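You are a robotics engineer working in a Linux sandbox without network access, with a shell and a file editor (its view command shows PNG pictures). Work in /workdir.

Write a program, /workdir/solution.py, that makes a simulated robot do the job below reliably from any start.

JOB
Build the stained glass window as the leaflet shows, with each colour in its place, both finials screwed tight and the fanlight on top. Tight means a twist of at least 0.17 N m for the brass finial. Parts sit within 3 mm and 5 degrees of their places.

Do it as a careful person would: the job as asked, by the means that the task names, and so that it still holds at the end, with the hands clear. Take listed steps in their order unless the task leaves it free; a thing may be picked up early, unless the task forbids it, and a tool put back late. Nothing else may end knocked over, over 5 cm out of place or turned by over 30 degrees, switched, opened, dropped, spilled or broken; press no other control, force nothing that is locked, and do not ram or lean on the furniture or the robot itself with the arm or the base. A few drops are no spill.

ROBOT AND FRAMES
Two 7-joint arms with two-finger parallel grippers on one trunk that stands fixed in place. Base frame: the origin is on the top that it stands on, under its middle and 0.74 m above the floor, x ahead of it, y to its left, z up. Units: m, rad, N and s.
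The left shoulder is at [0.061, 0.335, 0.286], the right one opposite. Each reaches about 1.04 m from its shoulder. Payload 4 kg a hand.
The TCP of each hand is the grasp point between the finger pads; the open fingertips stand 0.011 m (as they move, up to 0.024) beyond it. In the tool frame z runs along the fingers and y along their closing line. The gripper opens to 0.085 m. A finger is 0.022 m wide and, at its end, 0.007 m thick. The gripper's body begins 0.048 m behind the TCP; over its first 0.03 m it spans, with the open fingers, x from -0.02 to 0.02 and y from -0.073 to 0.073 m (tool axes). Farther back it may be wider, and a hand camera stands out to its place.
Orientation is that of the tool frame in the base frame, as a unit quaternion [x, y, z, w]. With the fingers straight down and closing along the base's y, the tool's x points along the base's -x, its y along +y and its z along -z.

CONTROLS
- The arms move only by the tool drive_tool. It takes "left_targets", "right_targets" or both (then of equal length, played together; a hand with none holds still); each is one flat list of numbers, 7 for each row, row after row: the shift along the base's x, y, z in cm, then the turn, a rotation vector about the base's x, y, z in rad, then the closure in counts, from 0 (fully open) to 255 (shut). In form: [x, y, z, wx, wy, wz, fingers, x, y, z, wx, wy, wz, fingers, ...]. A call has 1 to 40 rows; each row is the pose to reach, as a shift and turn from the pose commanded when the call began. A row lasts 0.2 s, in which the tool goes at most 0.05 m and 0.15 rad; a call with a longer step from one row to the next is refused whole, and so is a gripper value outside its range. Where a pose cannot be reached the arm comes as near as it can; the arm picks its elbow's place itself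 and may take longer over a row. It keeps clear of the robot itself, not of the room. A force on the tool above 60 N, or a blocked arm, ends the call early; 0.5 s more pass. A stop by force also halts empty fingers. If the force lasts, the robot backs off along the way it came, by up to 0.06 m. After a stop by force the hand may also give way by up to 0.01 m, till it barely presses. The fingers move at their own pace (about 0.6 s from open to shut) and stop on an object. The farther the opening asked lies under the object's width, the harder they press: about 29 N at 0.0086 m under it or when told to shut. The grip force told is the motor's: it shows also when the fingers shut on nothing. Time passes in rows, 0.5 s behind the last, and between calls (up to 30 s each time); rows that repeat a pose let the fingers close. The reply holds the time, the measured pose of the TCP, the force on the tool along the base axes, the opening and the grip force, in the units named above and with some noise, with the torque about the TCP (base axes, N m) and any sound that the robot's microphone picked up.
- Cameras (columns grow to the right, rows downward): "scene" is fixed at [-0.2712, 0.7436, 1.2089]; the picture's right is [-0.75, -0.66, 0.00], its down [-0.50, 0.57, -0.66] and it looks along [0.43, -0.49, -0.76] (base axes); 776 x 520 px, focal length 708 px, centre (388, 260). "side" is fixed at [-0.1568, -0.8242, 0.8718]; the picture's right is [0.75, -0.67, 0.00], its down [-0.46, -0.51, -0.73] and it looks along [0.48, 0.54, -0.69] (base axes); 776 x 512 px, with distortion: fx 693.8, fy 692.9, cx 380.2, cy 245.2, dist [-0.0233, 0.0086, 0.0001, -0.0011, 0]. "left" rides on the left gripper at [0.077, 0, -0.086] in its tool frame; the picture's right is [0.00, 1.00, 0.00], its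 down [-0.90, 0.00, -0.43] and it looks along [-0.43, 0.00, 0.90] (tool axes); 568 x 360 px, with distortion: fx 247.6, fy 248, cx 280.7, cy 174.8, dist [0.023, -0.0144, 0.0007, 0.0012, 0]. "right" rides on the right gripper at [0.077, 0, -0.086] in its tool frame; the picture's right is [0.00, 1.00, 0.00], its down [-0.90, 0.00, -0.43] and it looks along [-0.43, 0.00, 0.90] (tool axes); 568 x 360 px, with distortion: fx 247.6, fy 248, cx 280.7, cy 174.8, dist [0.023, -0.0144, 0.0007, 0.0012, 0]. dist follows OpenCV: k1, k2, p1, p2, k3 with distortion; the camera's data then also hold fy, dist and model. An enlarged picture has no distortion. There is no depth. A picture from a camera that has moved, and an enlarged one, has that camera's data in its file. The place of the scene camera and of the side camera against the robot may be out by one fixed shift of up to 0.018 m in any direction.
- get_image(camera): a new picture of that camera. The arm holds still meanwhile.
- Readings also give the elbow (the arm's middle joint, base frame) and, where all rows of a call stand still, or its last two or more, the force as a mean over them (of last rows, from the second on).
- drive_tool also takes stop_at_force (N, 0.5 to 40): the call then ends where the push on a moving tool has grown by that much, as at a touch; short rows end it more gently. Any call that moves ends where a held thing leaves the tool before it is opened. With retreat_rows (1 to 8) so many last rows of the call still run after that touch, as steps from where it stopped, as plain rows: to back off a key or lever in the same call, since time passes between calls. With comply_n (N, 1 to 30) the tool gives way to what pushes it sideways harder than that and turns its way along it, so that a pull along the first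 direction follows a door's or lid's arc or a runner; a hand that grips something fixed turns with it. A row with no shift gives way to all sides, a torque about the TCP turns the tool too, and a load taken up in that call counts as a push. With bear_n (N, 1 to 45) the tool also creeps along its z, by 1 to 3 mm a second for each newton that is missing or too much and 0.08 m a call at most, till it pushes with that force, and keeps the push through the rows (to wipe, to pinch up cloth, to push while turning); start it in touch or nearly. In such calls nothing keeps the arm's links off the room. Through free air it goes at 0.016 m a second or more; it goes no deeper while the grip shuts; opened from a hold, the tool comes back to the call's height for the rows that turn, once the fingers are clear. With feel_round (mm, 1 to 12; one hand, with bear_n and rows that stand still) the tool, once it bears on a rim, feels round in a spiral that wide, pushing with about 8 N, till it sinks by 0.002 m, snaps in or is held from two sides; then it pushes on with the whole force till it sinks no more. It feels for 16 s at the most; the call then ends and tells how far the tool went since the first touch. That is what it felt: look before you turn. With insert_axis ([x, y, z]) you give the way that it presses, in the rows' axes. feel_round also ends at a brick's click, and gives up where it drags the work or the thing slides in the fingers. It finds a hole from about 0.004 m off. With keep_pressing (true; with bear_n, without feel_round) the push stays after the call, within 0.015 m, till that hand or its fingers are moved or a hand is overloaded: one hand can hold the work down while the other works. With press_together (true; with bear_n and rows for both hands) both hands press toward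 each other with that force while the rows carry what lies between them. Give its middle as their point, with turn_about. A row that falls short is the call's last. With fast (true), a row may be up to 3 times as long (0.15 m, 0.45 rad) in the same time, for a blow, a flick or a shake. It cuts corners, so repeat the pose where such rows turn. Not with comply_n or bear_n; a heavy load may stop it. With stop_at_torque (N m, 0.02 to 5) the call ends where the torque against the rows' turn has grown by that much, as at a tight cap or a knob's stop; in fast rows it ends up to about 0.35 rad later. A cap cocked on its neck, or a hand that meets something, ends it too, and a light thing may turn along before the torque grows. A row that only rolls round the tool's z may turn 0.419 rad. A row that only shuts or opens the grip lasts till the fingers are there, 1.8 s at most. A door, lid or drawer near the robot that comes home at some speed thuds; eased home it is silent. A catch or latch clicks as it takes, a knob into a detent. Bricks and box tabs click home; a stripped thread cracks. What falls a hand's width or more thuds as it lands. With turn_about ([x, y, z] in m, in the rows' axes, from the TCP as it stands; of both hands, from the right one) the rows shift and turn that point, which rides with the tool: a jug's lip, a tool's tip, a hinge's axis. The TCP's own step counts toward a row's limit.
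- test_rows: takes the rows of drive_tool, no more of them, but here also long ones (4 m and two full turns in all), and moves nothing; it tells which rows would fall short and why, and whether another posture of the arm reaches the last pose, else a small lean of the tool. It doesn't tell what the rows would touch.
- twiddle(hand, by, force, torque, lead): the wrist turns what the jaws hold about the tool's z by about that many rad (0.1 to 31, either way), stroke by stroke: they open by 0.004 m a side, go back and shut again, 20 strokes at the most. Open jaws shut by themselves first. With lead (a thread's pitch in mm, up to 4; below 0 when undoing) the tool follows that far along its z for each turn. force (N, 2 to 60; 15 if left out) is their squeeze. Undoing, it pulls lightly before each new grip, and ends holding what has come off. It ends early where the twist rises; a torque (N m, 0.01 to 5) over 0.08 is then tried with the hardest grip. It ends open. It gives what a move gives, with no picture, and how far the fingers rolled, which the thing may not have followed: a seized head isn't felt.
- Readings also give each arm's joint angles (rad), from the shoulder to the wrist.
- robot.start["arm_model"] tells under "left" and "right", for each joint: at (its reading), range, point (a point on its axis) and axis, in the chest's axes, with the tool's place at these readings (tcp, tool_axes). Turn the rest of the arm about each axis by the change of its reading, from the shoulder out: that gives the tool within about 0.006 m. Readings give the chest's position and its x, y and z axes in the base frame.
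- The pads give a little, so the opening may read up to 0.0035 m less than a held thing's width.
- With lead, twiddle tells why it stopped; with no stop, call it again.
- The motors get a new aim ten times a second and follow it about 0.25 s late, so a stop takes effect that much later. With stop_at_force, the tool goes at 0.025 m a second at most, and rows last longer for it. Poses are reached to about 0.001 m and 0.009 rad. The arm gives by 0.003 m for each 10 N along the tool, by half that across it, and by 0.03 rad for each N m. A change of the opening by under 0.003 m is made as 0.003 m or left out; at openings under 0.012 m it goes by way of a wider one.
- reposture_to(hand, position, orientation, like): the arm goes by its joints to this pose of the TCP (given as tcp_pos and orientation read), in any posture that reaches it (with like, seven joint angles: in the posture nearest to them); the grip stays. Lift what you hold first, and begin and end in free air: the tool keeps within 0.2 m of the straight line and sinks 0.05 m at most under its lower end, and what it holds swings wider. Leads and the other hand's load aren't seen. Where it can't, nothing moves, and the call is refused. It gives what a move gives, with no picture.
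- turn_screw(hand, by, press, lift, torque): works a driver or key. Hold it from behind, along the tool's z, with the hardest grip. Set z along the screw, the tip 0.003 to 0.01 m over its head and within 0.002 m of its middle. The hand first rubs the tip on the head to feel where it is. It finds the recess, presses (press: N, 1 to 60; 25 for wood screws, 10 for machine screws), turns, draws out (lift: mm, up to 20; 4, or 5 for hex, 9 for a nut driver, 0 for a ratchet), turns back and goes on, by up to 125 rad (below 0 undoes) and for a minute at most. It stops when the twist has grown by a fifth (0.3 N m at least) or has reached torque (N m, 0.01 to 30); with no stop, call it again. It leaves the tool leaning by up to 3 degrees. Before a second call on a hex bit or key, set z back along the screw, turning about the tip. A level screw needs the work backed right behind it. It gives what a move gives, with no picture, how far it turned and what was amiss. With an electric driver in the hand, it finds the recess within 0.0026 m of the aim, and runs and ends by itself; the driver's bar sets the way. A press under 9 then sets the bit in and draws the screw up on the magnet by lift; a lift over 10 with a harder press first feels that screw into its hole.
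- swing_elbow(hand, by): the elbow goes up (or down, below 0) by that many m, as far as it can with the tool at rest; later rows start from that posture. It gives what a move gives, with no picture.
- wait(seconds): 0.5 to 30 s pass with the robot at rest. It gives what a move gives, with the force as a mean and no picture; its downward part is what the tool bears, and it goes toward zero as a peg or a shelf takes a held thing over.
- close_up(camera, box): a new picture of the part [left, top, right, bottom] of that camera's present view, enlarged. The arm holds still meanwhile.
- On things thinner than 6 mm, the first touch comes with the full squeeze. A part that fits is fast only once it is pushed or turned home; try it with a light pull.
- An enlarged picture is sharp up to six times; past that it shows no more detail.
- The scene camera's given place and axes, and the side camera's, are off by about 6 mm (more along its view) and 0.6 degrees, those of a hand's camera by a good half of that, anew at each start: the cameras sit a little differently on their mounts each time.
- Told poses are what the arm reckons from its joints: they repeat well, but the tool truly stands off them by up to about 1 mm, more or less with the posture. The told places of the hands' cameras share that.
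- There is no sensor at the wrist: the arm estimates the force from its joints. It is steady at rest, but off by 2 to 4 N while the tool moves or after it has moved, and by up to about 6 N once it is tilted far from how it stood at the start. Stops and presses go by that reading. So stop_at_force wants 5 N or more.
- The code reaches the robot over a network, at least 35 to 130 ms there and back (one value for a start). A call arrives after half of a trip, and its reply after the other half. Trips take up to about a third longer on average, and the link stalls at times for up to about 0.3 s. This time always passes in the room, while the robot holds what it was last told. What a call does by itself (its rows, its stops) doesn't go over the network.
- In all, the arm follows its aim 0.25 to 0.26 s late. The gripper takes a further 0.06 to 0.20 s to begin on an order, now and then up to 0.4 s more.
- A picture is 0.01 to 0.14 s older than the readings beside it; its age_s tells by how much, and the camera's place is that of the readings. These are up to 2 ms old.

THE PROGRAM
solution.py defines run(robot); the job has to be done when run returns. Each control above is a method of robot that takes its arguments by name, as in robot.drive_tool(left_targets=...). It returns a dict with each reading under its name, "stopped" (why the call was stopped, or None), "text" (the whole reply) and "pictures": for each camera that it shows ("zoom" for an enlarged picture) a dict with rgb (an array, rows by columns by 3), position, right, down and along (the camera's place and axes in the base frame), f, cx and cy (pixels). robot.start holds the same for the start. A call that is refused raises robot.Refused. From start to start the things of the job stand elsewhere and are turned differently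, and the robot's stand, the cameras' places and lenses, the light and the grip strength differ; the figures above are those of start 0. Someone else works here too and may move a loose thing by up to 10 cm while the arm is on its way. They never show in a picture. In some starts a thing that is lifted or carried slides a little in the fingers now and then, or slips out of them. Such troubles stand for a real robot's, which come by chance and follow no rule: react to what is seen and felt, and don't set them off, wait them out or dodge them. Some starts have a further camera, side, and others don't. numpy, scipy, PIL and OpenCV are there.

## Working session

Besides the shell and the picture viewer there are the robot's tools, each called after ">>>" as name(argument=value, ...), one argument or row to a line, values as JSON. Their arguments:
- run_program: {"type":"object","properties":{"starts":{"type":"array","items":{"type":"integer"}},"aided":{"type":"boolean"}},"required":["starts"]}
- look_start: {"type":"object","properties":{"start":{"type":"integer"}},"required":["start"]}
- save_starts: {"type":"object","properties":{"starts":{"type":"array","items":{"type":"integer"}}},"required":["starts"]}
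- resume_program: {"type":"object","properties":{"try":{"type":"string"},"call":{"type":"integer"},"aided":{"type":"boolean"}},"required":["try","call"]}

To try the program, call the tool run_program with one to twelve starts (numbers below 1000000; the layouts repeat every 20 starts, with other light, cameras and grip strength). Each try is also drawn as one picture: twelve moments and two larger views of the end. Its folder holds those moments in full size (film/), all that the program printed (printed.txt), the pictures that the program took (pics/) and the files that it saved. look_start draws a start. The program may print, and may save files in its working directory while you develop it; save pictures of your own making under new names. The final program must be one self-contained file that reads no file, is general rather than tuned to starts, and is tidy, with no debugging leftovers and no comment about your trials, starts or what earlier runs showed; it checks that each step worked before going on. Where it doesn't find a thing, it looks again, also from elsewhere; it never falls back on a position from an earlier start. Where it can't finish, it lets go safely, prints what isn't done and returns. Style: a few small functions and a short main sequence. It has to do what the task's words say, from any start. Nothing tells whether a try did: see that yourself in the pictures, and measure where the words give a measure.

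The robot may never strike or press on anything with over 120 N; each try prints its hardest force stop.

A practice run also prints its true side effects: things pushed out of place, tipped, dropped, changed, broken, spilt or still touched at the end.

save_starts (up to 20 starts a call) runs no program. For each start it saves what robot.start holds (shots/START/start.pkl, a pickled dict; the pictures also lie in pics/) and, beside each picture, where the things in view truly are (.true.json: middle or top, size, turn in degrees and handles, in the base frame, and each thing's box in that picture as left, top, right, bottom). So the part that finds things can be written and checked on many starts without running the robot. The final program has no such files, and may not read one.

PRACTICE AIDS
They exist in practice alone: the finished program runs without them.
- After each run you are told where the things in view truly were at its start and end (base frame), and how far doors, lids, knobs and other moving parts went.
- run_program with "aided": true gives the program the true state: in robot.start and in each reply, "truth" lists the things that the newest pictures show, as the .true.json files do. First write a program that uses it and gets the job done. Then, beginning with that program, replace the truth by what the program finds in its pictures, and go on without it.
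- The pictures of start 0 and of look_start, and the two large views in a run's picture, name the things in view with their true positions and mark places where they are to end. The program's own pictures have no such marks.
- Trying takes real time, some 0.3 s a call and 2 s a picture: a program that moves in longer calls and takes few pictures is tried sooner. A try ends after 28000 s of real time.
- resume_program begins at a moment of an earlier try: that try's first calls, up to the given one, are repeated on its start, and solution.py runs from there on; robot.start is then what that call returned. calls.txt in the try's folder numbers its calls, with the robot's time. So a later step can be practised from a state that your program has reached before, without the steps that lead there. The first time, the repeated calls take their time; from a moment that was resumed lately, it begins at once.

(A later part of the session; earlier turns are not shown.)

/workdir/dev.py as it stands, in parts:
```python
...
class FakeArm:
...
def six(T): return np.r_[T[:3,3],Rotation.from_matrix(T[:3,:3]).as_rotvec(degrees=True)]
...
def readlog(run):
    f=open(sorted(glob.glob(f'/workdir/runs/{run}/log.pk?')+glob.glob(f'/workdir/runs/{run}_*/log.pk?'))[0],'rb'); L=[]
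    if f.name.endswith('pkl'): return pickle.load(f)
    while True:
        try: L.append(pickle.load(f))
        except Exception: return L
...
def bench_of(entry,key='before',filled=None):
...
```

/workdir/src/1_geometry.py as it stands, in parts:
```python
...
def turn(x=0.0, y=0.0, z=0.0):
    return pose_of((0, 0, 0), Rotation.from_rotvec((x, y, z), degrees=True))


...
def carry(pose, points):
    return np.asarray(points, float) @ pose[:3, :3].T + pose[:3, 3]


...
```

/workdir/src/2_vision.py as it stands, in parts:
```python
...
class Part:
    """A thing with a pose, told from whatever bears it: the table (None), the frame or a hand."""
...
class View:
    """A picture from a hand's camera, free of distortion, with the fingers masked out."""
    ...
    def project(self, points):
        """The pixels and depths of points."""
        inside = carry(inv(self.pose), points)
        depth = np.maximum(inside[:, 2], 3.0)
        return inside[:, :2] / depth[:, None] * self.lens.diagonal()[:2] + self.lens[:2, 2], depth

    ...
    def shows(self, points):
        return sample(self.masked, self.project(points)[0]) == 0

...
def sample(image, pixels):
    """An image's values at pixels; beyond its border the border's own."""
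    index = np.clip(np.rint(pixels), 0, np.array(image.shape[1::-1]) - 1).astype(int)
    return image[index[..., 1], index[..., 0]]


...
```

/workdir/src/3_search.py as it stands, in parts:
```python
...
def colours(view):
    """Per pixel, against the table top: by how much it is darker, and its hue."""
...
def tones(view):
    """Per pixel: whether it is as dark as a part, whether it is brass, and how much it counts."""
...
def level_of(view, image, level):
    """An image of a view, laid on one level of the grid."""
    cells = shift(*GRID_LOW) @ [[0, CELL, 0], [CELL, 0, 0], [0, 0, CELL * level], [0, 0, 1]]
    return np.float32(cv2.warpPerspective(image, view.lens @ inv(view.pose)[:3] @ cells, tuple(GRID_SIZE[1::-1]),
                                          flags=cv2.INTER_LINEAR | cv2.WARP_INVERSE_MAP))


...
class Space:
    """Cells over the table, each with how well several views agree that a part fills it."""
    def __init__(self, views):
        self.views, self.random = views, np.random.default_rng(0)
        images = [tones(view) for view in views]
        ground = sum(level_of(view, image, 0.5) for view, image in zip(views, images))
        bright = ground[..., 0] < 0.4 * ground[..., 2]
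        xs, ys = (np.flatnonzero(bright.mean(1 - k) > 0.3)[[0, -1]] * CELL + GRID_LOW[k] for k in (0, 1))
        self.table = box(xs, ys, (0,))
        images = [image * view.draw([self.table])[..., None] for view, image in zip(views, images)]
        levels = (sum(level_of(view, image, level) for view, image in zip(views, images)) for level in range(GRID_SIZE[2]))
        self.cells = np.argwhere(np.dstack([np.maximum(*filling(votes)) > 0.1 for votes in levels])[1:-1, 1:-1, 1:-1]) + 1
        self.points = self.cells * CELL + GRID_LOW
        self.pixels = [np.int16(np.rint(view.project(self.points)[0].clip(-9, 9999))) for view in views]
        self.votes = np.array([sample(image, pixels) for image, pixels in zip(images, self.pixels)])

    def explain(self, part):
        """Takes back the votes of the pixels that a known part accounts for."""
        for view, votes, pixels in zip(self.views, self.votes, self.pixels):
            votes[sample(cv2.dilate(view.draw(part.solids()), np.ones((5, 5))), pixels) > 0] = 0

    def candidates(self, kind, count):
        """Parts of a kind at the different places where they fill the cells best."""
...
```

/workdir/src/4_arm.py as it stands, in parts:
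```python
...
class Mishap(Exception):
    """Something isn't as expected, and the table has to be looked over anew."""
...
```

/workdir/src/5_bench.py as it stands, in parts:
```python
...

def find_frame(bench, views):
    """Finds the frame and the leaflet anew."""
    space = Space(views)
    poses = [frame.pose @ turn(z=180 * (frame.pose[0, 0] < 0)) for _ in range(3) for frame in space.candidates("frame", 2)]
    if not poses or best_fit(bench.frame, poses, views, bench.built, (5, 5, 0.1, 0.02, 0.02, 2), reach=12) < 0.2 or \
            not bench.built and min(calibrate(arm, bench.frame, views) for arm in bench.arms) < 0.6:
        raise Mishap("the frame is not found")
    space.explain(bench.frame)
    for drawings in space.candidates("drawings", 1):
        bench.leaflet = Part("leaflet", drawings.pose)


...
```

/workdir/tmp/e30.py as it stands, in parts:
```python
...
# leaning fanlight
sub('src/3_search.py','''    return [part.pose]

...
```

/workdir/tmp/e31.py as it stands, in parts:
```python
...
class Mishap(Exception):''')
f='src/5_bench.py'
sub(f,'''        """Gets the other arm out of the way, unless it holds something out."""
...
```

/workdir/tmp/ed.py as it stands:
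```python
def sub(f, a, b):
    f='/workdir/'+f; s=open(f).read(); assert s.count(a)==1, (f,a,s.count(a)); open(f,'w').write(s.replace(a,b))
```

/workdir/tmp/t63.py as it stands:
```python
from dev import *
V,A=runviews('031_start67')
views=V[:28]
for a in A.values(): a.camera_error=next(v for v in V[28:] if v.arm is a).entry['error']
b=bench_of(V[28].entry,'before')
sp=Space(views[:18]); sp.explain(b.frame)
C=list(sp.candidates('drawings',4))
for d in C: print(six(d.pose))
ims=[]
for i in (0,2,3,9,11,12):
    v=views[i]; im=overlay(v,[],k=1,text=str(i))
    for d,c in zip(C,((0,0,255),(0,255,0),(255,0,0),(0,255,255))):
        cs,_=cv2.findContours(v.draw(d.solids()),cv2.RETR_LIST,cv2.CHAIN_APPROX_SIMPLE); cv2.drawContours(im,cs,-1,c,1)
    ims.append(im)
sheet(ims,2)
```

```bash
cd /workdir && ls runs | tr '\n' ' '; du -sh runs; df -h . | tail -1; ./sm 031 2>&1 | cut -c1-220 | head -120
```

```text
002_start0 003_start0 004_start0 005_start0 006_start0 007_start0 008_start0 009_start0 010_start0 011_start0 011_start1 011_start2 011_start3 011_start4 011_start5 011_start6 011_start7 011_start8 011_start9 012_start2 012_start7 013_start10 013_start13 013_start16 013_start19 013_start2 013_start7 014_start13 014_start19 014_start2 015_start1 016_start0 016_start11 016_start12 016_start14 016_start15 016_start17 016_start3 016_start4 016_start5 016_start6 016_start8 016_start9 017_start1 017_start2 017_start4 017_start5 017_start7 017_start8 018_start1 018_start11 018_start2 018_start4 018_start5 018_start8 019_start4 020_start1 020_start2 020_start4 020_start5 020_start7 020_start8 021_start0 021_start11 021_start3 021_start5 021_start7 021_start9 022_start5 023_start2 023_start4 023_start5 023_start6 023_start7 023_start8 024_start2 024_start29 024_start31 024_start4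 024_start6 024_start8 025_start30 025_start32 025_start34 025_start35 025_start37 025_start38 026_start0 026_start38 027_start41 027_start47 027_start51 027_start53 027_start56 027_start59 028_start41 028_start42 028_start44 028_start47 028_start53 028_start56 029_start60 029_start61 029_start62 029_start63 029_start64 029_start65 030_start60 031_start66 031_start67 031_start68 031_start69 031_start70 031_start71 032_start63 032_start69 12G	runs
/dev/vda        252G   13G   69G  16% /
031_start66 t=1901 snd-0.37 ba snd1.13 ba1 ! ba:hand over ! ba:hand over snd-1.43 ba pa pa pa pa s5 pa pa pa pa pa pa pa s10 pa6 snd-0.42 ra1 fi:set down fi:set down snd-3.67 fi3 fi:set down fi:set down snd-0.41 fi3 snd-
      #188 t=276 picked w=18.2 off plan [ 0. 0.06 -0.01]
      #190 t=277 drive_tool stopped in row 4 (left hand): the held thing left the tool; the comman []
   !! the bar slipped out of the fingers
      #276 t=385 picked w=18.2 off plan [-0.69 0. -0.35]
      #278 t=387 drive_tool stopped in row 4 (left hand): the held thing left the tool; the comman ['heard: thud']
   !! the bar slipped out of the fingers
031_start67 t=1986 snd1.2 ba snd0.98 ba s9 snd6.62 ba pa pa ! ! ! ! ! ! ! ! ! ! ! ! ! real 2653 MB 362 cpu 516
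      #301 t=420 picked w=6.0 off plan [-0. -0.43 0.15]
      #306 t=425 held q 0.0 moved [ 0. -0. -0. -0. -0. 0.]
   !! the blue pane sits askew in the fingers
      #397 t=559 picked w=6.0 off plan [ 0. 0. -0.24]
      #402 t=564 held q 0.0 moved [-0. -0. -0. -0. -0. -0.]
   !! the blue pane sits askew in the fingers
   !! ENOUGH
031_start68 t=1364 snd0.16 ba1 ! s11 snd10.29 ba ba:hand over ! ! ! ! ! ! ! ! ! ! ! ! real 2455 MB 258 cpu 953
      #151 t=224 picked w=18.0 off plan [-0. -0.04 0.47]
      #155 t=228 drive_tool stopped in row 4 (left hand): the held thing left the tool; the comman ['heard: thud']
   !! the bar slipped out of the fingers
      #268 t=417 inspected bar q 0.69 moved [ 0.2 -1.5 -0.3] turned 1 4 up [ 0.04 -1. -0.01] pics 59 60
      #271 t=439 pick right bar [324. -55. 10.] hand over approach [ 0.34 0.02 -0.94] cam [-0.04 1. 0.01] goal [542. -84. 92.]
   !! the fingers missed the bar
      #343 t=554 bar [331. -53. 11.] up [-0.01 -1. -0.01] 0.7
      #343 t=554 ==== place bar [60.5 6. ]
   !! no bar is found within reach
      #405 t=646 bar [331. -54. 12.] up [-0.01 -1. -0. ] 0.73
      #405 t=646 ==== place bar [60.5 6. ]
   !! no bar is found within reach
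   !! ENOUGH
031_start69 t=1570 snd-23.24 ba5 ! ! ! ! ! ! ! ! ! ! ! ! ! real 1917 MB 254 cpu 226
      #122 t=197 sounded [ 2.09 -0.6 -23.24]
      #139 t=214 in [-1.98 1.09 6.71]
   !! the frame is not where it was
      #222 t=318 calibrated left 0.45 [-1.55 0.79 3.77 0.29 -0.03 -0.5 ] [387.66 19.7 0.09 -0. 0.04 2.12]
      #235 t=348 calibrated right 0.49 [ 3.05 -0.31 3. 0.29 -0.09 -0.28] [387.02 20.22 0.13 0.01 0.06 2.19]
   !! the frame is not found
      #310 t=444 calibrated left 0.46 [-1.17 1.19 4.11 0.35 -0.09 -0.39] [387.44 19.71 0.05 0. 0.02 2.04]
      #323 t=472 calibrated right 0.49 [ 3.09 -0.12 3.52 0.38 -0.09 -0.2 ] [387.19 20.42 0.04 0.03 0.04 2.11]
   !! the frame is not found
   !! ENOUGH
031_start70 t=2353 snd0.06 ba s10 snd8.36 ba snd0.17 ba pa pa pa pa pa pa pa pa pa pa pa pa snd0.57 ra2 fi:set down fi:set down snd-2.2 fi ! fi:set down snd-23.24 fi ! ! ! ! ! ! ! ! ! ! ! ! real 3710 MB 282 cpu 738
      #1218 t=1256 ==== place finial [125. 194.]
      #1252 t=1274 inspected finial q 0.15 moved [0. 0. 0.] turned 0 0 up [ 0.26 -0.96 0.13] pics 125 127
   !! the finial is not where it was
      #1401 t=1464 twiddle the grip shut on nothing ['heard: thud', 'fingers rolled: 2.967', '[0.3816, 0.1422, 0.2462]']
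      #1401 t=1464 screwed False
   !! the finial does not sit in its place
      #1468 t=1537 finial [109. 365. 15.] up [-0.15 0.99 -0. ] 0.71
      #1468 t=1537 ==== place finial [125. 194.]
   !! no finial is found within reach
      #1530 t=1631 finial [110. 364. 16.] up [0.2 0.88 0.42] 0.68
      #1530 t=1631 ==== place finial [125. 194.]
   !! no finial is found within reach
   !! ENOUGH
031_start71 t=1577 s8 snd6.44 ba1 s11 snd8.69 ba1 snd-0.67 ba pa pa pa pa pa pa pa pa pa pa pa pa snd0.41 ra fi:set down fi:set down snd-0.16 fi fi:set down fi:set down snd0.23 fi snd-2.2 fa BUILT real 2542 MB 257 cpu 27
```

View /workdir/start0/pics/000_scene.png

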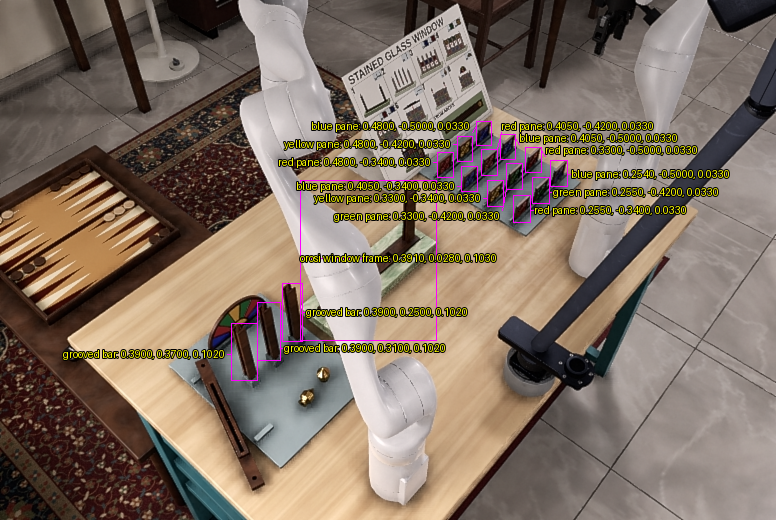

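```bash
cd /workdir && time ./py tmp/t63.py
```

```text
[ 440.28 -411.98   -0.      0.      0.      0.75]
[371.32 318.77   0.     0.     0.   177.22]
[ 418.28  381.52   -0.     -0.     -0.   -177.3 ]
[ 141.63 -438.12   -0.      0.      0.     -0.16]
real	0m3.745s
user	0m3.195s
sys	0m1.023s
```

View /workdir/tmp/a.png

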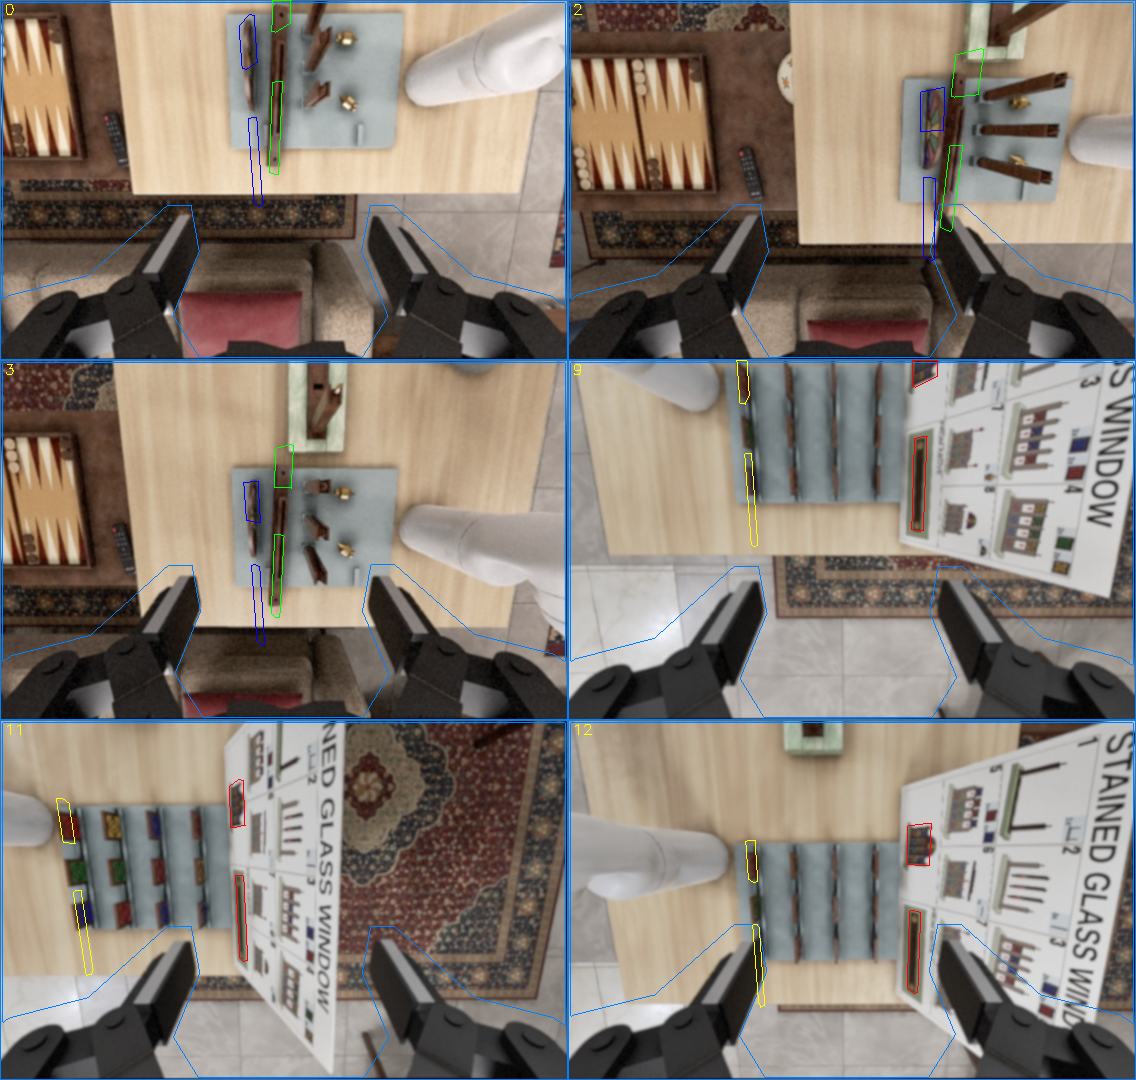

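```bash
cd /workdir && cp -r src old/src_v7 && cat > tmp/t70.py <<'EOF'
from dev import *
import os,sys
def paper(drawings, shades):
    sheet = carry(drawings.pose @ turn(y=30), np.mgrid[0:1, -200:201:20, 20:290:20].reshape(3, -1).T)
    white=[];D=[];H=[]
    for view,(darkness,hues) in shades:
        pixels = view.project(sheet[view.shows(sheet)])[0]
        D+=list(sample(darkness,pixels)); H+=list(sample(hues,pixels))
    D=np.array(D);H=np.array(H)
    return ((D<0.1)&(H[:,1]<-0.05)).mean(), np.median(D), *np.median(H,axis=0)
for d in sorted(glob.glob('runs/02[579]_*')+glob.glob('runs/031_*'))[int(sys.argv[1])::2]:
    L=readlog(os.path.basename(d))[:30]
    arms={n:FakeArm(n) for n in('left','right')}; V=[]
    for e in L:
        a=arms[e['hand']]; a.pose=e['pose']; a.width=e['width']; v=View(e['pic'],a); v.entry=e; V.append(v)
    views=[v for v in V if v.entry['tag'] in('sweep','calibrate')]
    full=readlog(os.path.basename(d))
    for n,a in arms.items(): a.camera_error=next((e['error'] for e in full[28:] if e['hand']==n),np.eye(4))
    b=bench_of(full[len(views)],'before')
    sp=Space(views); sp.explain(b.frame)
    sh=[(v,colours(v)) for v in views]
    print(os.path.basename(d), six(b.leaflet.pose)[[0,1,5]].round())
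    for c in sp.candidates('drawings',5): print('    ',six(c.pose)[[0,1,5]].round(), np.round(paper(c,sh),2))
EOF
(./py tmp/t70.py 0 > tmp/o0.txt 2>&1 & ./py tmp/t70.py 1 > tmp/o1.txt 2>&1; wait); cat tmp/o0.txt tmp/o1.txt | awk '/^0/{printf "\n%s", $0; next}{gsub(/ +/," "); printf " |%s", $0}' | cut -c1-330
```

```text
025_start30 [ 524. -415.    1.] | [ 528. -407. 1.] [ 0.67 -0.32 -0.14 -0.21] | [ 274. -537. 178.] [ 0.34 -0.02 -0.06 -0.11] | [469. 169. 1.] [ 0.24 0. -0.04 -0.04] | [ 502. -404. 179.] [ 0.35 0.08 -0.09 -0.17] | [ 423. -493. 178.] [ 0.27 0.16 -0.11 -0.2 ]
025_start34 [ 527. -417.    0.] | [ 528. -407. 0.] [ 0.69 -0.31 -0.14 -0.23] | [474. 397. -2.] [ 0.38 0.03 -0.07 -0.09] | [ 429. -401. 179.] [ 0.22 0.13 -0.06 -0.19] | [ 502. -404. 180.] [ 0.36 0.09 -0.08 -0.18] | [ 281. -573. -179.] [ 0.38 -0.04 -0.06 -0.14]
025_start37 [ 525. -415.   -1.] | [ 529. -410. 1.] [ 0.65 -0.31 -0.13 -0.22] | [ 230. -402. -1.] [ 0.26 0.11 -0.08 -0.16] | [ 503. -395. -180.] [ 0.37 0.08 -0.08 -0.17] | [ 426. -428. 179.] [ 0.26 0.13 -0.09 -0.19] | [517. 210. 180.] [ 0.32 0.04 -0.05 -0.05]
027_start41 [ 529. -468.    0.] | [ 529. -450. 0.] [ 0.67 -0.33 -0.15 -0.24] | [473. 330. -2.] [ 0.28 0.12 -0.04 -0.05] | [ 517. -462. 0.] [ 0.71 -0.3 -0.15 -0.23] | [ 275. -481. 179.] [ 0.38 -0.04 -0.06 -0.07] | [ 377. -336. 1.] [ 0.36 0.09 -0.08 -0.1 ]
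027_start51 [ 526. -415.    0.] | [ 528. -402. 1.] [ 0.65 -0.32 -0.14 -0.22] | [ 228. -303. -0.] [ 0.24 0.1 -0.04 -0.07] | [465. 171. -1.] [ 0.24 0.01 -0.04 -0.03] | [ 502. -407. 179.] [ 0.37 0.08 -0.09 -0.17] | [368. 286. 2.] [ 0.27 0.34 -0.05 -0.08]
027_start56 [ 519. -408.    1.] | [ 527. -396. 2.] [ 0.65 -0.28 -0.14 -0.23] | [474. 396. -2.] [ 0.34 0.01 -0.05 -0.07] | [ 230. -442. 2.] [ 0.31 0.12 -0.12 -0.2 ] | [ 584. -373. 178.] [ 0.53 -0.02 -0.14 -0.21] | [373. 377. -5.] [ 0.27 0.5 -0.06 -0.13]
029_start60 [ 530. -410.    0.] | [ 527. -407. 1.] [ 0.64 -0.3 -0.14 -0.23] | [ 531. -404. -6.] [ 0.66 -0.3 -0.14 -0.23] | [ 429. -403. 179.] [ 0.2 0.18 -0.11 -0.19] | [517. 217. 178.] [ 0.26 0.05 -0.04 -0.04] | [ 279. -484. -179.] [ 0.27 0.07 -0.06 -0.11]
029_start62 [ 526. -413.    0.] | [ 528. -410. 1.] [ 0.65 -0.25 -0.13 -0.21] | [ 231. -301. -1.] [ 0.22 0.11 -0.03 -0.05] | [ 504. -403. -180.] [ 0.36 0.1 -0.08 -0.18] | [ 429. -428. -180.] [ 0.26 0.12 -0.1 -0.2 ] | [ 521. 214. -179.] [ 0.26 0.07 -0.04 -0.04]
029_start64 [ 522. -414.   -0.] | [ 529. -407. 1.] [ 0.67 -0.32 -0.13 -0.21] | [471. 414. -1.] [ 0.34 0.1 -0.06 -0.09] | [ 516. -649. -0.] [ 0.55 -0.03 -0.1 -0.16] | [ 229. -436. -0.] [ 0.27 0.13 -0.09 -0.13] | [367. 286. 2.] [ 0.28 0.36 -0.05 -0.08]
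031_start66 [ 523. -412.    2.] | [ 527. -406. -0.] [ 0.69 -0.32 -0.14 -0.22] | [ 424. -442. 178.] [ 0.26 0.13 -0.08 -0.2 ] | [ 353. -403. 179.] [ 0.28 0.08 -0.06 -0.12] | [ 501. -394. 178.] [ 0.38 0.06 -0.08 -0.18] | [469. 410. 1.] [ 0.36 0.04 -0.06 -0.09]
031_start68 [ 527. -408.   -1.] | [ 528. -404. 1.] [ 0.6 -0.26 -0.13 -0.21] | [475. 416. -2.] [ 0.28 0.18 -0.05 -0.09] | [325. 445. -86.] [ 0.34 0.12 -0.05 -0.09] | [ 415. 344. -179.] [ 0.24 0.58 -0.05 -0.11] | [ 228. -267. 1.] [ 0.19 0.12 -0.02 -0.03]
031_start70 [ 532. -411.    1.] | [ 528. -411. 1.] [ 0.68 -0.3 -0.14 -0.22] | [474. 397. -2.] [ 0.32 0.07 -0.06 -0.08] | [ 431. -401. -179.] [ 0.25 0.12 -0.06 -0.19] | [ 230. -412. 0.] [ 0.28 0.11 -0.08 -0.17] | [367. 287. 2.] [ 0.27 0.32 -0.06 -0.08]
025_start32 [ 530. -411.    0.] | [ 529. -407. 1.] [ 0.66 -0.31 -0.14 -0.22] | [ 233. -300. -2.] [ 0.21 0.11 -0.04 -0.07] | [ 503. -395. -180.] [ 0.36 0.1 -0.09 -0.16] | [ 429. -427. -179.] [ 0.26 0.12 -0.1 -0.2 ] | [ 520. 211. -179.] [ 0.27 0.04 -0.04 -0.04]
025_start35 [ 532. -414.    1.] | [ 528. -405. 1.] [ 0.68 -0.35 -0.14 -0.22] | [ 228. -301. -0.] [ 0.28 0.11 -0.03 -0.06] | [ 583. -396. 176.] [ 0.56 -0.06 -0.13 -0.21] | [ 427. -428. -180.] [ 0.35 0.07 -0.11 -0.2 ] | [469. 417. 1.] [ 0.36 -0.04 -0.05 -0.08]
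025_start38 [ 518. -416.   -1.] | [ 528. -402. 1.] [ 0.63 -0.28 -0.13 -0.21] | [ 276. -438. 179.] [ 0.28 0.03 -0.04 -0.06] | [ 355. -401. -180.] [ 0.25 0.09 -0.05 -0.1 ] | [ 415. 344. -179.] [ 0.27 0.51 -0.06 -0.1 ] | [ 522. 215. -178.] [ 0.25 0.06 -0.04 -0.04]
027_start47 [ 445. -415.    0.] | [ 441. -414. 0.] [ 0.61 -0.27 -0.13 -0.2 ] | [327. 391. -4.] [ 0.23 0.75 -0.02 -0.07] | [ 142. -453. 1.] [ 0.25 0.14 -0.1 -0.14] | [418. 218. 179.] [ 0.32 0.07 -0.06 -0.06] | [ 413. -413. 179.] [ 0.27 0.14 -0.09 -0.15]
027_start53 [ 474. -414.    0.] | [ 720. 279. -180.] [ 0.15 1.28 0.15 -0. ] | [ 477. -410. 0.] [ 0.71 -0.31 -0.14 -0.22] | [735. 109. 180.] [ 0.07 1.35 0.21 -0.01] | [720. -41. 179.] [ 0.14 1.23 0.1 -0.05] | [ 726. 190. -173.] [0.12 1.32 0.2 0. ]
027_start59 [ 537. -417.    1.] | [ 540. -407. 1.] [ 0.69 -0.3 -0.15 -0.23] | [473. 398. -2.] [ 0.28 0.09 -0.05 -0.07] | [ 595. -406. 176.] [ 0.55 -0.05 -0.14 -0.21] | [ 441. -393. 178.] [ 0.32 0.08 -0.06 -0.18] | [ 291. -399. 178.] [ 0.32 0. -0.04 -0.05]
029_start61 [ 526. -462.   -1.] | [ 528. -451. 1.] [ 0.63 -0.26 -0.13 -0.21] | [471. 340. -1.] [ 0.28 0.14 -0.04 -0.06] | [ 277. -455. 179.] [ 0.28 0.02 -0.05 -0.06] | [ 426. -480. -180.] [ 0.25 0.16 -0.13 -0.24] | [ 301. -337. 2.] [ 0.21 0.21 -0.04 -0.06]
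029_start63 [ 530. -413.    0.] | [ 528. -407. 1.] [ 0.64 -0.31 -0.14 -0.22] | [ 502. -428. 179.] [ 0.32 0.12 -0.11 -0.18] | [ 429. -390. 180.] [ 0.21 0.13 -0.06 -0.17] | [ 277. -427. -179.] [ 0.23 0.05 -0.04 -0.05] | [ 520. 215. -179.] [ 0.39 0.01 -0.06 -0.06]
029_start65 [ 522. -414.   -0.] | [ 528. -405. 1.] [ 0.67 -0.32 -0.14 -0.22] | [468. 422. 1.] [ 0.39 0.05 -0.07 -0.1 ] | [ 429. -395. 180.] [ 0.21 0.13 -0.07 -0.18] | [ 503. -406. -180.] [ 0.35 0.09 -0.09 -0.17] | [ 278. -573. -180.] [ 0.34 -0.03 -0.07 -0.11]
031_start67 [319. 271.  -0.] | [ 439. -403. 1.] [ 0.69 -0.36 -0.14 -0.22] | [327. 384. -5.] [ 0.2 0.75 -0.02 -0.07] | [327. 293. 2.] [ 0.2 0.3 -0.03 -0.04] | [ 141. -422. 2.] [ 0.29 0.09 -0.06 -0.09] | [369. 417. 1.] [ 0.37 0.06 -0.07 -0.12]
031_start69 [ 524. -417.    1.] | [ 528. -404. 1.] [ 0.68 -0.29 -0.14 -0.22] | [ 584. -442. 177.] [ 0.51 0.03 -0.13 -0.19] | [ 505. -403. 179.] [ 0.37 0.08 -0.1 -0.17] | [ 429. -404. 178.] [ 0.25 0.11 -0.06 -0.17] | [ 280. -493. -179.] [ 0.34 0. -0.06 -0.09]
031_start71 [ 521. -417.    0.] | [ 528. -407. 1.] [ 0.67 -0.33 -0.15 -0.23] | [ 229. -301. 0.] [ 0.22 0.13 -0.03 -0.06] | [ 504. -395. -180.] [ 0.37 0.09 -0.09 -0.18] | [ 429. -428. -180.] [ 0.25 0.13 -0.11 -0.21] | [ 355. -560. -179.] [ 0.37 0.07 -0.1 -0.19]
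```

```bash
cd /workdir && PYTHONPATH=tmp python3 - <<'EOF'
from ed import sub
sub('src/5_bench.py','''def find_frame(bench, views):
    """Finds the frame and the leaflet anew."""
    space = Space(views)
''','''def find_leaflet(views, frame):
    """Of the dark patches that might be the leaflet's drawings, takes those with white paper round them."""
    def darkness(drawings):
        sheet = carry(drawings.pose @ turn(y=30), np.mgrid[0:1, -200:201:20, 20:290:20].reshape(3, -1).T)
        return np.median([1, *np.concatenate([sample(shade, view.project(sheet[view.shows(sheet)])[0]) for view, shade in zip(views, shades)])])

    space, shades = Space(views), [colours(view)[0] for view in views]
    space.explain(frame)
    rated = [(darkness(drawings) + 0.02 * k, Part("leaflet", drawings.pose)) for k, drawings in enumerate(space.candidates("drawings", 6))]
    return min(rated, key=lambda entry: entry[0], default=(0, None))[1]


def find_frame(bench, views):
    """Finds the frame and the leaflet anew."""
    space = Space(views)
''')
sub('src/5_bench.py','''    space.explain(bench.frame)
    for drawings in space.candidates("drawings", 1):
        bench.leaflet = Part("leaflet", drawings.pose)
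''','''    bench.leaflet = find_leaflet(views, bench.frame)
    if not bench.leaflet:
        raise Mishap("the leaflet is not found")
''')
EOF
cat > tmp/t71.py <<'EOF'
from dev import *
import os,sys
for d in sorted(glob.glob('runs/02[579]_*')+glob.glob('runs/031_*'))[int(sys.argv[1])::2]:
    full=readlog(os.path.basename(d)); L=full[:30]
    arms={n:FakeArm(n) for n in('left','right')}; V=[]
    for e in L:
        a=arms[e['hand']]; a.pose=e['pose']; a.width=e['width']; v=View(e['pic'],a); v.entry=e; V.append(v)
    views=[v for v in V if v.entry['tag'] in('sweep','calibrate')]
    for n,a in arms.items(): a.camera_error=next((e['error'] for e in full[28:] if e['hand']==n),np.eye(4))
    b=bench_of(full[len(views)],'before')
    sp=Space(views); s2=Space([v for v in views if v.entry['tag']=='sweep'])
    print(os.path.basename(d), six(b.leaflet.pose)[[0,1,5]].round(), six(find_leaflet(views,b.frame).pose)[[0,1,5]].round(), sp.table.min(0)[:2], sp.table.max(0)[:2], s2.table.min(0)[:2], s2.table.max(0)[:2])
EOF
(./py tmp/t71.py 0 > tmp/o0.txt 2>&1 & ./py tmp/t71.py 1 > tmp/o1.txt 2>&1; wait); cat tmp/o0.txt tmp/o1.txt | sed 's/  */ /g'
```

```text
025_start30 [ 524. -415. 1.] [ 528. -407. 1.] [ 70. -640.] [738. 548.] [ 70. -640.] [738. 548.]
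025_start34 [ 527. -417. 0.] [ 528. -407. 0.] [ 70. -640.] [738. 548.] [ 70. -640.] [738. 548.]
025_start37 [ 525. -415. -1.] [ 529. -410. 1.] [ 70. -640.] [738. 548.] [ 70. -640.] [738. 548.]
027_start41 [ 529. -468. 0.] [ 529. -450. 0.] [ 70. -640.] [738. 496.] [ 70. -640.] [738. 496.]
027_start51 [ 526. -415. 0.] [ 528. -402. 1.] [ 70. -640.] [738. 548.] [ 70. -640.] [738. 548.]
027_start56 [ 519. -408. 1.] [ 527. -396. 2.] [ 70. -640.] [738. 548.] [ 70. -640.] [738. 548.]
029_start60 [ 530. -410. 0.] [ 527. -407. 1.] [ 70. -640.] [738. 544.] [ 70. -640.] [738. 548.]
029_start62 [ 526. -413. 0.] [ 528. -410. 1.] [ 70. -640.] [738. 548.] [ 70. -640.] [738. 548.]
029_start64 [ 522. -414. -0.] [ 529. -407. 1.] [ 70. -640.] [738. 548.] [ 70. -640.] [738. 548.]
031_start66 [ 523. -412. 2.] [ 527. -406. -0.] [ 70. -640.] [738. 548.] [ 70. -640.] [738. 548.]
031_start68 [ 527. -408. -1.] [ 528. -404. 1.] [ 70. -640.] [738. 548.] [ 70. -640.] [738. 548.]
031_start70 [ 532. -411. 1.] [ 528. -411. 1.] [ 70. -640.] [738. 552.] [ 70. -640.] [738. 552.]
025_start32 [ 530. -411. 0.] [ 529. -407. 1.] [ 70. -640.] [738. 548.] [ 70. -640.] [738. 548.]
025_start35 [ 532. -414. 1.] [ 528. -405. 1.] [ 70. -640.] [738. 548.] [ 70. -640.] [738. 548.]
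025_start38 [ 518. -416. -1.] [ 528. -402. 1.] [ 70. -640.] [738. 548.] [ 70. -640.] [738. 548.]
027_start47 [ 445. -415. 0.] [ 441. -414. 0.] [ 70. -640.] [650. 544.] [ 70. -640.] [654. 548.]
027_start53 [ 474. -414. 0.] [ 477. -410. 0.] [ 70. -640.] [734. 548.] [ 70. -640.] [738. 548.]
027_start59 [ 537. -417. 1.] [ 540. -407. 1.] [ 70. -640.] [738. 548.] [ 70. -640.] [738. 552.]
029_start61 [ 526. -462. -1.] [ 528. -451. 1.] [ 70. -640.] [738. 496.] [ 70. -640.] [738. 496.]
029_start63 [ 530. -413. 0.] [ 528. -407. 1.] [ 70. -640.] [738. 548.] [ 70. -640.] [738. 548.]
029_start65 [ 522. -414. -0.] [ 528. -405. 1.] [ 70. -640.] [738. 548.] [ 70. -640.] [738. 548.]
031_start67 [319. 271. -0.] [ 439. -403. 1.] [ 70. -640.] [654. 548.] [ 70. -640.] [654. 548.]
031_start69 [ 524. -417. 1.] [ 528. -404. 1.] [ 70. -640.] [738. 548.] [ 70. -640.] [738. 548.]
031_start71 [ 521. -417. 0.] [ 528. -407. 1.] [ 70. -640.] [738. 548.] [ 70. -640.] [738. 548.]
```

```bash
cd /workdir && cat > tmp/t72.py <<'EOF'
from dev import *
import os,sys
ims=[]
for d in ('027_start53','031_start67','031_start66'):
    full=readlog(d); L=full[:18]
    arms={n:FakeArm(n) for n in('left','right')}; V=[]
    for e in L:
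        a=arms[e['hand']]; a.pose=e['pose']; a.width=e['width']; v=View(e['pic'],a); v.entry=e; V.append(v)
    images=[tones(v) for v in V]
    ground = sum(level_of(view, image, 0.5) for view, image in zip(V, images))
    bright = ground[..., 0] < 0.4 * ground[..., 2]
    print(d, bright.mean(1)[130:].round(1), bright.mean(0)[270:].round(1), bright.mean(0)[:20].round(1))
    ims.append(cv2.resize(np.uint8(np.dstack([bright*255]*3)),None,fx=2,fy=2))
sheet(ims,1)
EOF
./py tmp/t72.py
```

```text
027_start53 [1.  1.  1.  1.  1.  1.  1.  1.  1.  1.  1.  1.  1.  1.  1.  1.  1.  1.  1.  1.  1.  1.  1.  1.  1.  1.  1.  0.8 0.8 0.4 0.3 0.3 0.3 0.3 0.3 0.3 0.3 0.2] [0.5 0.5 0.5 0.5 0.5 0.5 0.6 0.7 0.8 0.9 0.9 0.9 0.9 1.  0.9 1.  0.9 0.9 0.9 0.9 1.  1.  1.  1.  1.  1.  1.  0.9 0.9 0.1] [1.  1.  1.  1.  1.  1.  1.  0.9 1.  0.9 0.9 0.9 0.9 0.9 0.9 0.9 0.9 0.9 0.9 0.9]
031_start67 [1.  1.  1.  1.  1.  1.  1.  1.  1.  1.  1.  1.  1.  1.  0.6 0.3 0.3 0.2 0.2 0.2 0.2 0.2 0.2 0.2 0.2 0.2 0.2 0.2 0.2 0.2 0.2 0.2 0.2 0.2 0.2 0.2 0.3 0.3] [0.8 0.8 0.8 0.8 0.8 0.8 0.8 0.8 0.8 0.8 0.8 0.8 0.8 0.8 0.8 0.8 0.8 0.9 0.9 0.9 0.9 0.9 0.9 0.9 0.9 0.9 0.9 0.8 0.1 0.1] [1.  1.  1.  1.  1.  1.  1.  1.  1.  0.9 0.9 1.  1.  1.  0.9 0.9 1.  1.  1.  0.9]
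031_start66 [0.9 0.9 0.9 0.9 0.9 1.  1.  1.  1.  1.  1.  1.  1.  1.  1.  1.  1.  1.  1.  1.  1.  1.  1.  1.  1.  1.  1.  1.  1.  1.  1.  1.  1.  1.  1.  1.  1.  1. ] [0.6 0.6 0.6 0.7 0.8 0.8 0.8 1.  1.  1.  1.  1.  1.  1.  1.  1.  1.  1.  1.  1.  1.  1.  1.  1.  1.  1.  1.  0.4 0.1 0.2] [1.  1.  1.  1.  1.  1.  1.  1.  1.  1.  1.  1.  1.  0.9 1.  1.  1.  0.9 0.9 0.9]
```

View /workdir/tmp/a.png

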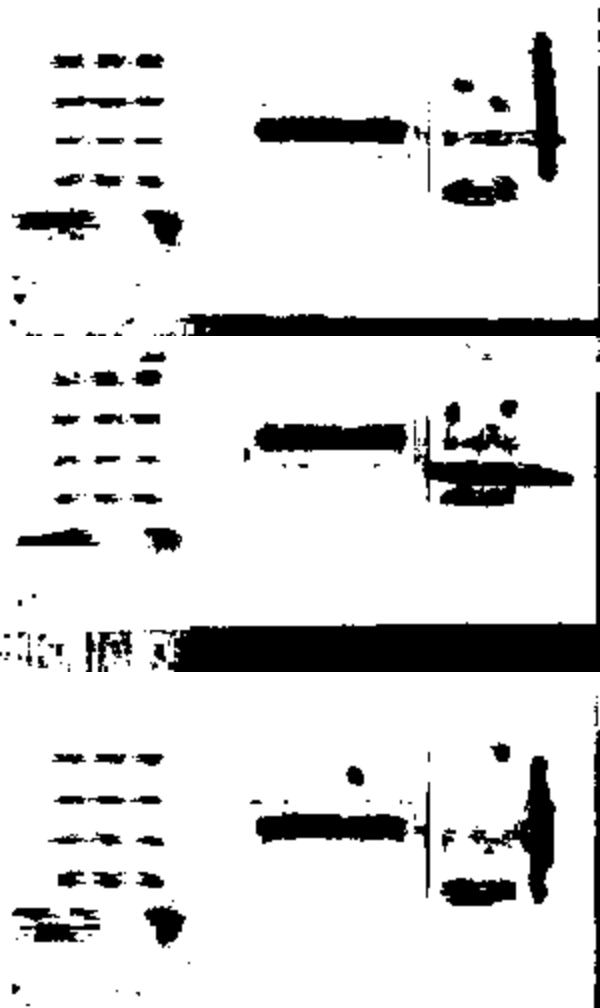

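```bash
cd /workdir && PYTHONPATH=tmp python3 - <<'EOF'
from ed import sub
sub('src/3_search.py','bright.mean(1 - k) > 0.3)','bright.mean(1 - k) > 0.45)')
EOF
W=230 ./pr 031_start70 'unreachable' | awk '/#11[0-9][0-9] /||/#12[0-9][0-9] /||/#13[0-9][0-9] /||/#140[0-9] /' | head -70
```

```text
#1120 t=1012 pick left finial [272. 336.  21.] set down approach [-0.18  0.25 -0.95] cam [ 0.54 -0.78 -0.31] goal [515.  83.  12.]
#1125 t=1035     drive_tool stopped in row 1 (left hand): the force on the tool changed by as much []
#1128 t=1037 picked w=23.9 off plan [-0.    0.51 -0.36]
#1128 t=1037 set down finial [514.51  83.34  12.29 -90.     0.     0.  ]
#1133 t=1044     posture swing_elbow left [ 0.34  0.75 -0.65  1.11  0.64  1.69  0.65] [331.  241.1 594.9] -> [ 0.48  0.69 -0.33  1.12  0.46  1.61  0.77] [299.  212.1 611.1] tcp moved [0.1 0.3 0.5]
#1133 t=1044     swing_elbow  ['left hand out of reach, approached as far as the arm can: row 1']
#1135 t=1049     drive_tool stopped in row 2 (left hand): the force on the tool changed by as much []
#1138 t=1053 ==== place finial [-125.  194.]
#1149 t=1063     posture swing_elbow left [-0.75  0.72 -0.66  2.06 -0.55  0.72  2.22] [257.9 523.  604. ] -> [-0.46  0.62 -0.23  2.07 -0.84  0.9   2.51] [276.  443.  628.8] tcp moved [-0.2 -0.1  0.5]
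#1149 t=1063     swing_elbow  ['left hand out of reach, approached as far as the arm can: row 1']
#1156 t=1066 inspected finial q 0.97 moved [ 0.7  0.7 -0.3] turned 3 0 up [0.   1.   0.05]  pics 117 119
#1163 t=1066 pick left finial [514. 104.  13.] set down approach [ 0.02 -0.67 -0.75] cam [ 0.02 -0.74  0.67] goal [265.  77.   0.]
#1168 t=1075     drive_tool stopped in row 1 (left hand): the force on the tool changed by as much []
#1171 t=1078 picked w=24.3 off plan [0.   1.51 0.97]
#1171 t=1078 set down finial [264.59  76.91   0.21   0.     0.     0.  ]
#1179 t=1089     drive_tool stopped in row 2 (left hand): the force on the tool changed by as much []
#1182 t=1092 ==== place finial [-125.  194.]
#1193 t=1098 inspected finial q 0.95 moved [-0.   0.8 -0.2] turned 1 0 up [-0.   -0.01  1.  ]  pics 120 122
#1194 t=1098 pick left finial [264.  77.  20.] build approach [-0.    0.01 -1.  ] cam [ 0.   -1.   -0.01] goal [ 389. -105.  194.]
#1200 t=1106 picked w=23.9 off plan [0.   0.69 0.07]
#1204 t=1109    frame q 0.77 moved [-0.76 -0.74 -0.06  0.1 ] pic 123
#1204 t=1109    held q 0.18 moved [ 0.19 -0.23 -2.76 -0.55 -0.01 -0.01] 
#1206 t=1112     drive_tool stopped in row 2 (left hand): the force on the tool changed by as much []
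#1207 t=1113    sounded [-0.01  0.   -2.2 ]
#1209 t=1115     drive_tool stopped in row 1 (left hand): the force on the tool changed by as much []
#1209 t=1115    in [-0.73 -0.56  2.01]
#1210 t=1176     twiddle  ['fingers rolled: 15.184', '[0.3877, -0.1076, 0.2271]']
#1211 t=1238     twiddle the twist at the wrist rose to the torque asked for ['fingers rolled: 10.996', '[0.3879, -0.1082, 0.2253]']
#1212 t=1251     twiddle the twist at the wrist rose to the torque asked for ['fingers rolled: 0.227', '[0.3879, -0.1083, 0.2252]']
#1212 t=1251    screwed True
#1218 t=1256    frame q 0.95 moved [-0.84 -0.26  0.01  0.36] pic 124
#1218 t=1256    filled q 0.66 
#1218 t=1256 ==== place finial [125. 194.]
#1252 t=1274 inspected finial q 0.15 moved [0. 0. 0.] turned 0 0 up [ 0.26 -0.96  0.13]  pics 125 127
#1316 t=1347 survey: frame [383.86  17.03   2.01] leaflet [ 531.93 -411.15    1.08] 2 loose of 2 pic 145
#1316 t=1347      fanlight [495. 311.  51.] up [ 0.01 -0.    1.  ] 0.78 
#1316 t=1347      finial [330. 365.  22.] up [-0.19 -0.95  0.25] 0.8 
#1316 t=1347 ==== place finial [125. 194.]
#1329 t=1370 inspected finial q 0.95 moved [ 0.6 -0.5 -2.8] turned 26 176 up [-0.25 -0.95 -0.2 ]  pics 146 148
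#1340 t=1378 inspected finial q 0.92 moved [ 0.3 -0.5  2.5] turned 19 1 up [-0.22 -0.97  0.12]  pics 146 151
#1351 t=1386 inspected finial q 0.95 moved [-0.1  0.  -0.1] turned 1 178 up [-0.22 -0.97  0.1 ]  pics 146 154
#1352 t=1386 pick left finial [331. 364.  22.] set down approach [ 0.17  0.59 -0.79] cam [0.22 0.75 0.62] goal [512.  82.   0.]
#1357 t=1394     drive_tool stopped in row 1 (left hand): the force on the tool changed by as much []
#1360 t=1396 picked w=25.1 off plan [0.   0.5  0.42]
#1360 t=1396 set down finial [511.68  81.54   0.38   0.     0.     0.  ]
#1368 t=1410     drive_tool stopped in row 2 (left hand): the force on the tool changed by as much []
#1371 t=1413 ==== place finial [125. 194.]
#1382 t=1419 inspected finial q 1.0 moved [ 0.8  0.2 -0.8] turned 1 0 up [-0.   -0.01  1.  ]  pics 155 157
#1383 t=1419 pick left finial [513.  82.  20.] build approach [ 0.    0.01 -1.  ] cam [-0.   -1.   -0.01] goal [379. 142. 194.]
#1389 t=1428 picked w=24.7 off plan [0.   0.54 0.32]
#1394 t=1433    frame q 0.87 moved [ 0.51  0.08  0.02 -0.07] pic 158
#1394 t=1433    held q 0.17 moved [ 0.15 -0.07 -1.54  0.01 -0.   -0.  ] 
#1396 t=1436     drive_tool stopped in row 1 (left hand): the force on the tool changed by as much []
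#1397 t=1437     drive_tool stopped in row 1 (left hand): the force on the tool changed by as much []
#1398 t=1439    sounded [ -0.07  -0.14 -23.24]
#1400 t=1441     drive_tool stopped in row 1 (left hand): the force on the tool changed by as much []
#1400 t=1441    in [ 0.99 -0.13  1.09]
#1401 t=1464     twiddle the grip shut on nothing ['heard: thud', 'fingers rolled: 2.967', '[0.3816, 0.1422, 0.2462]']
#1401 t=1464    screwed False
```

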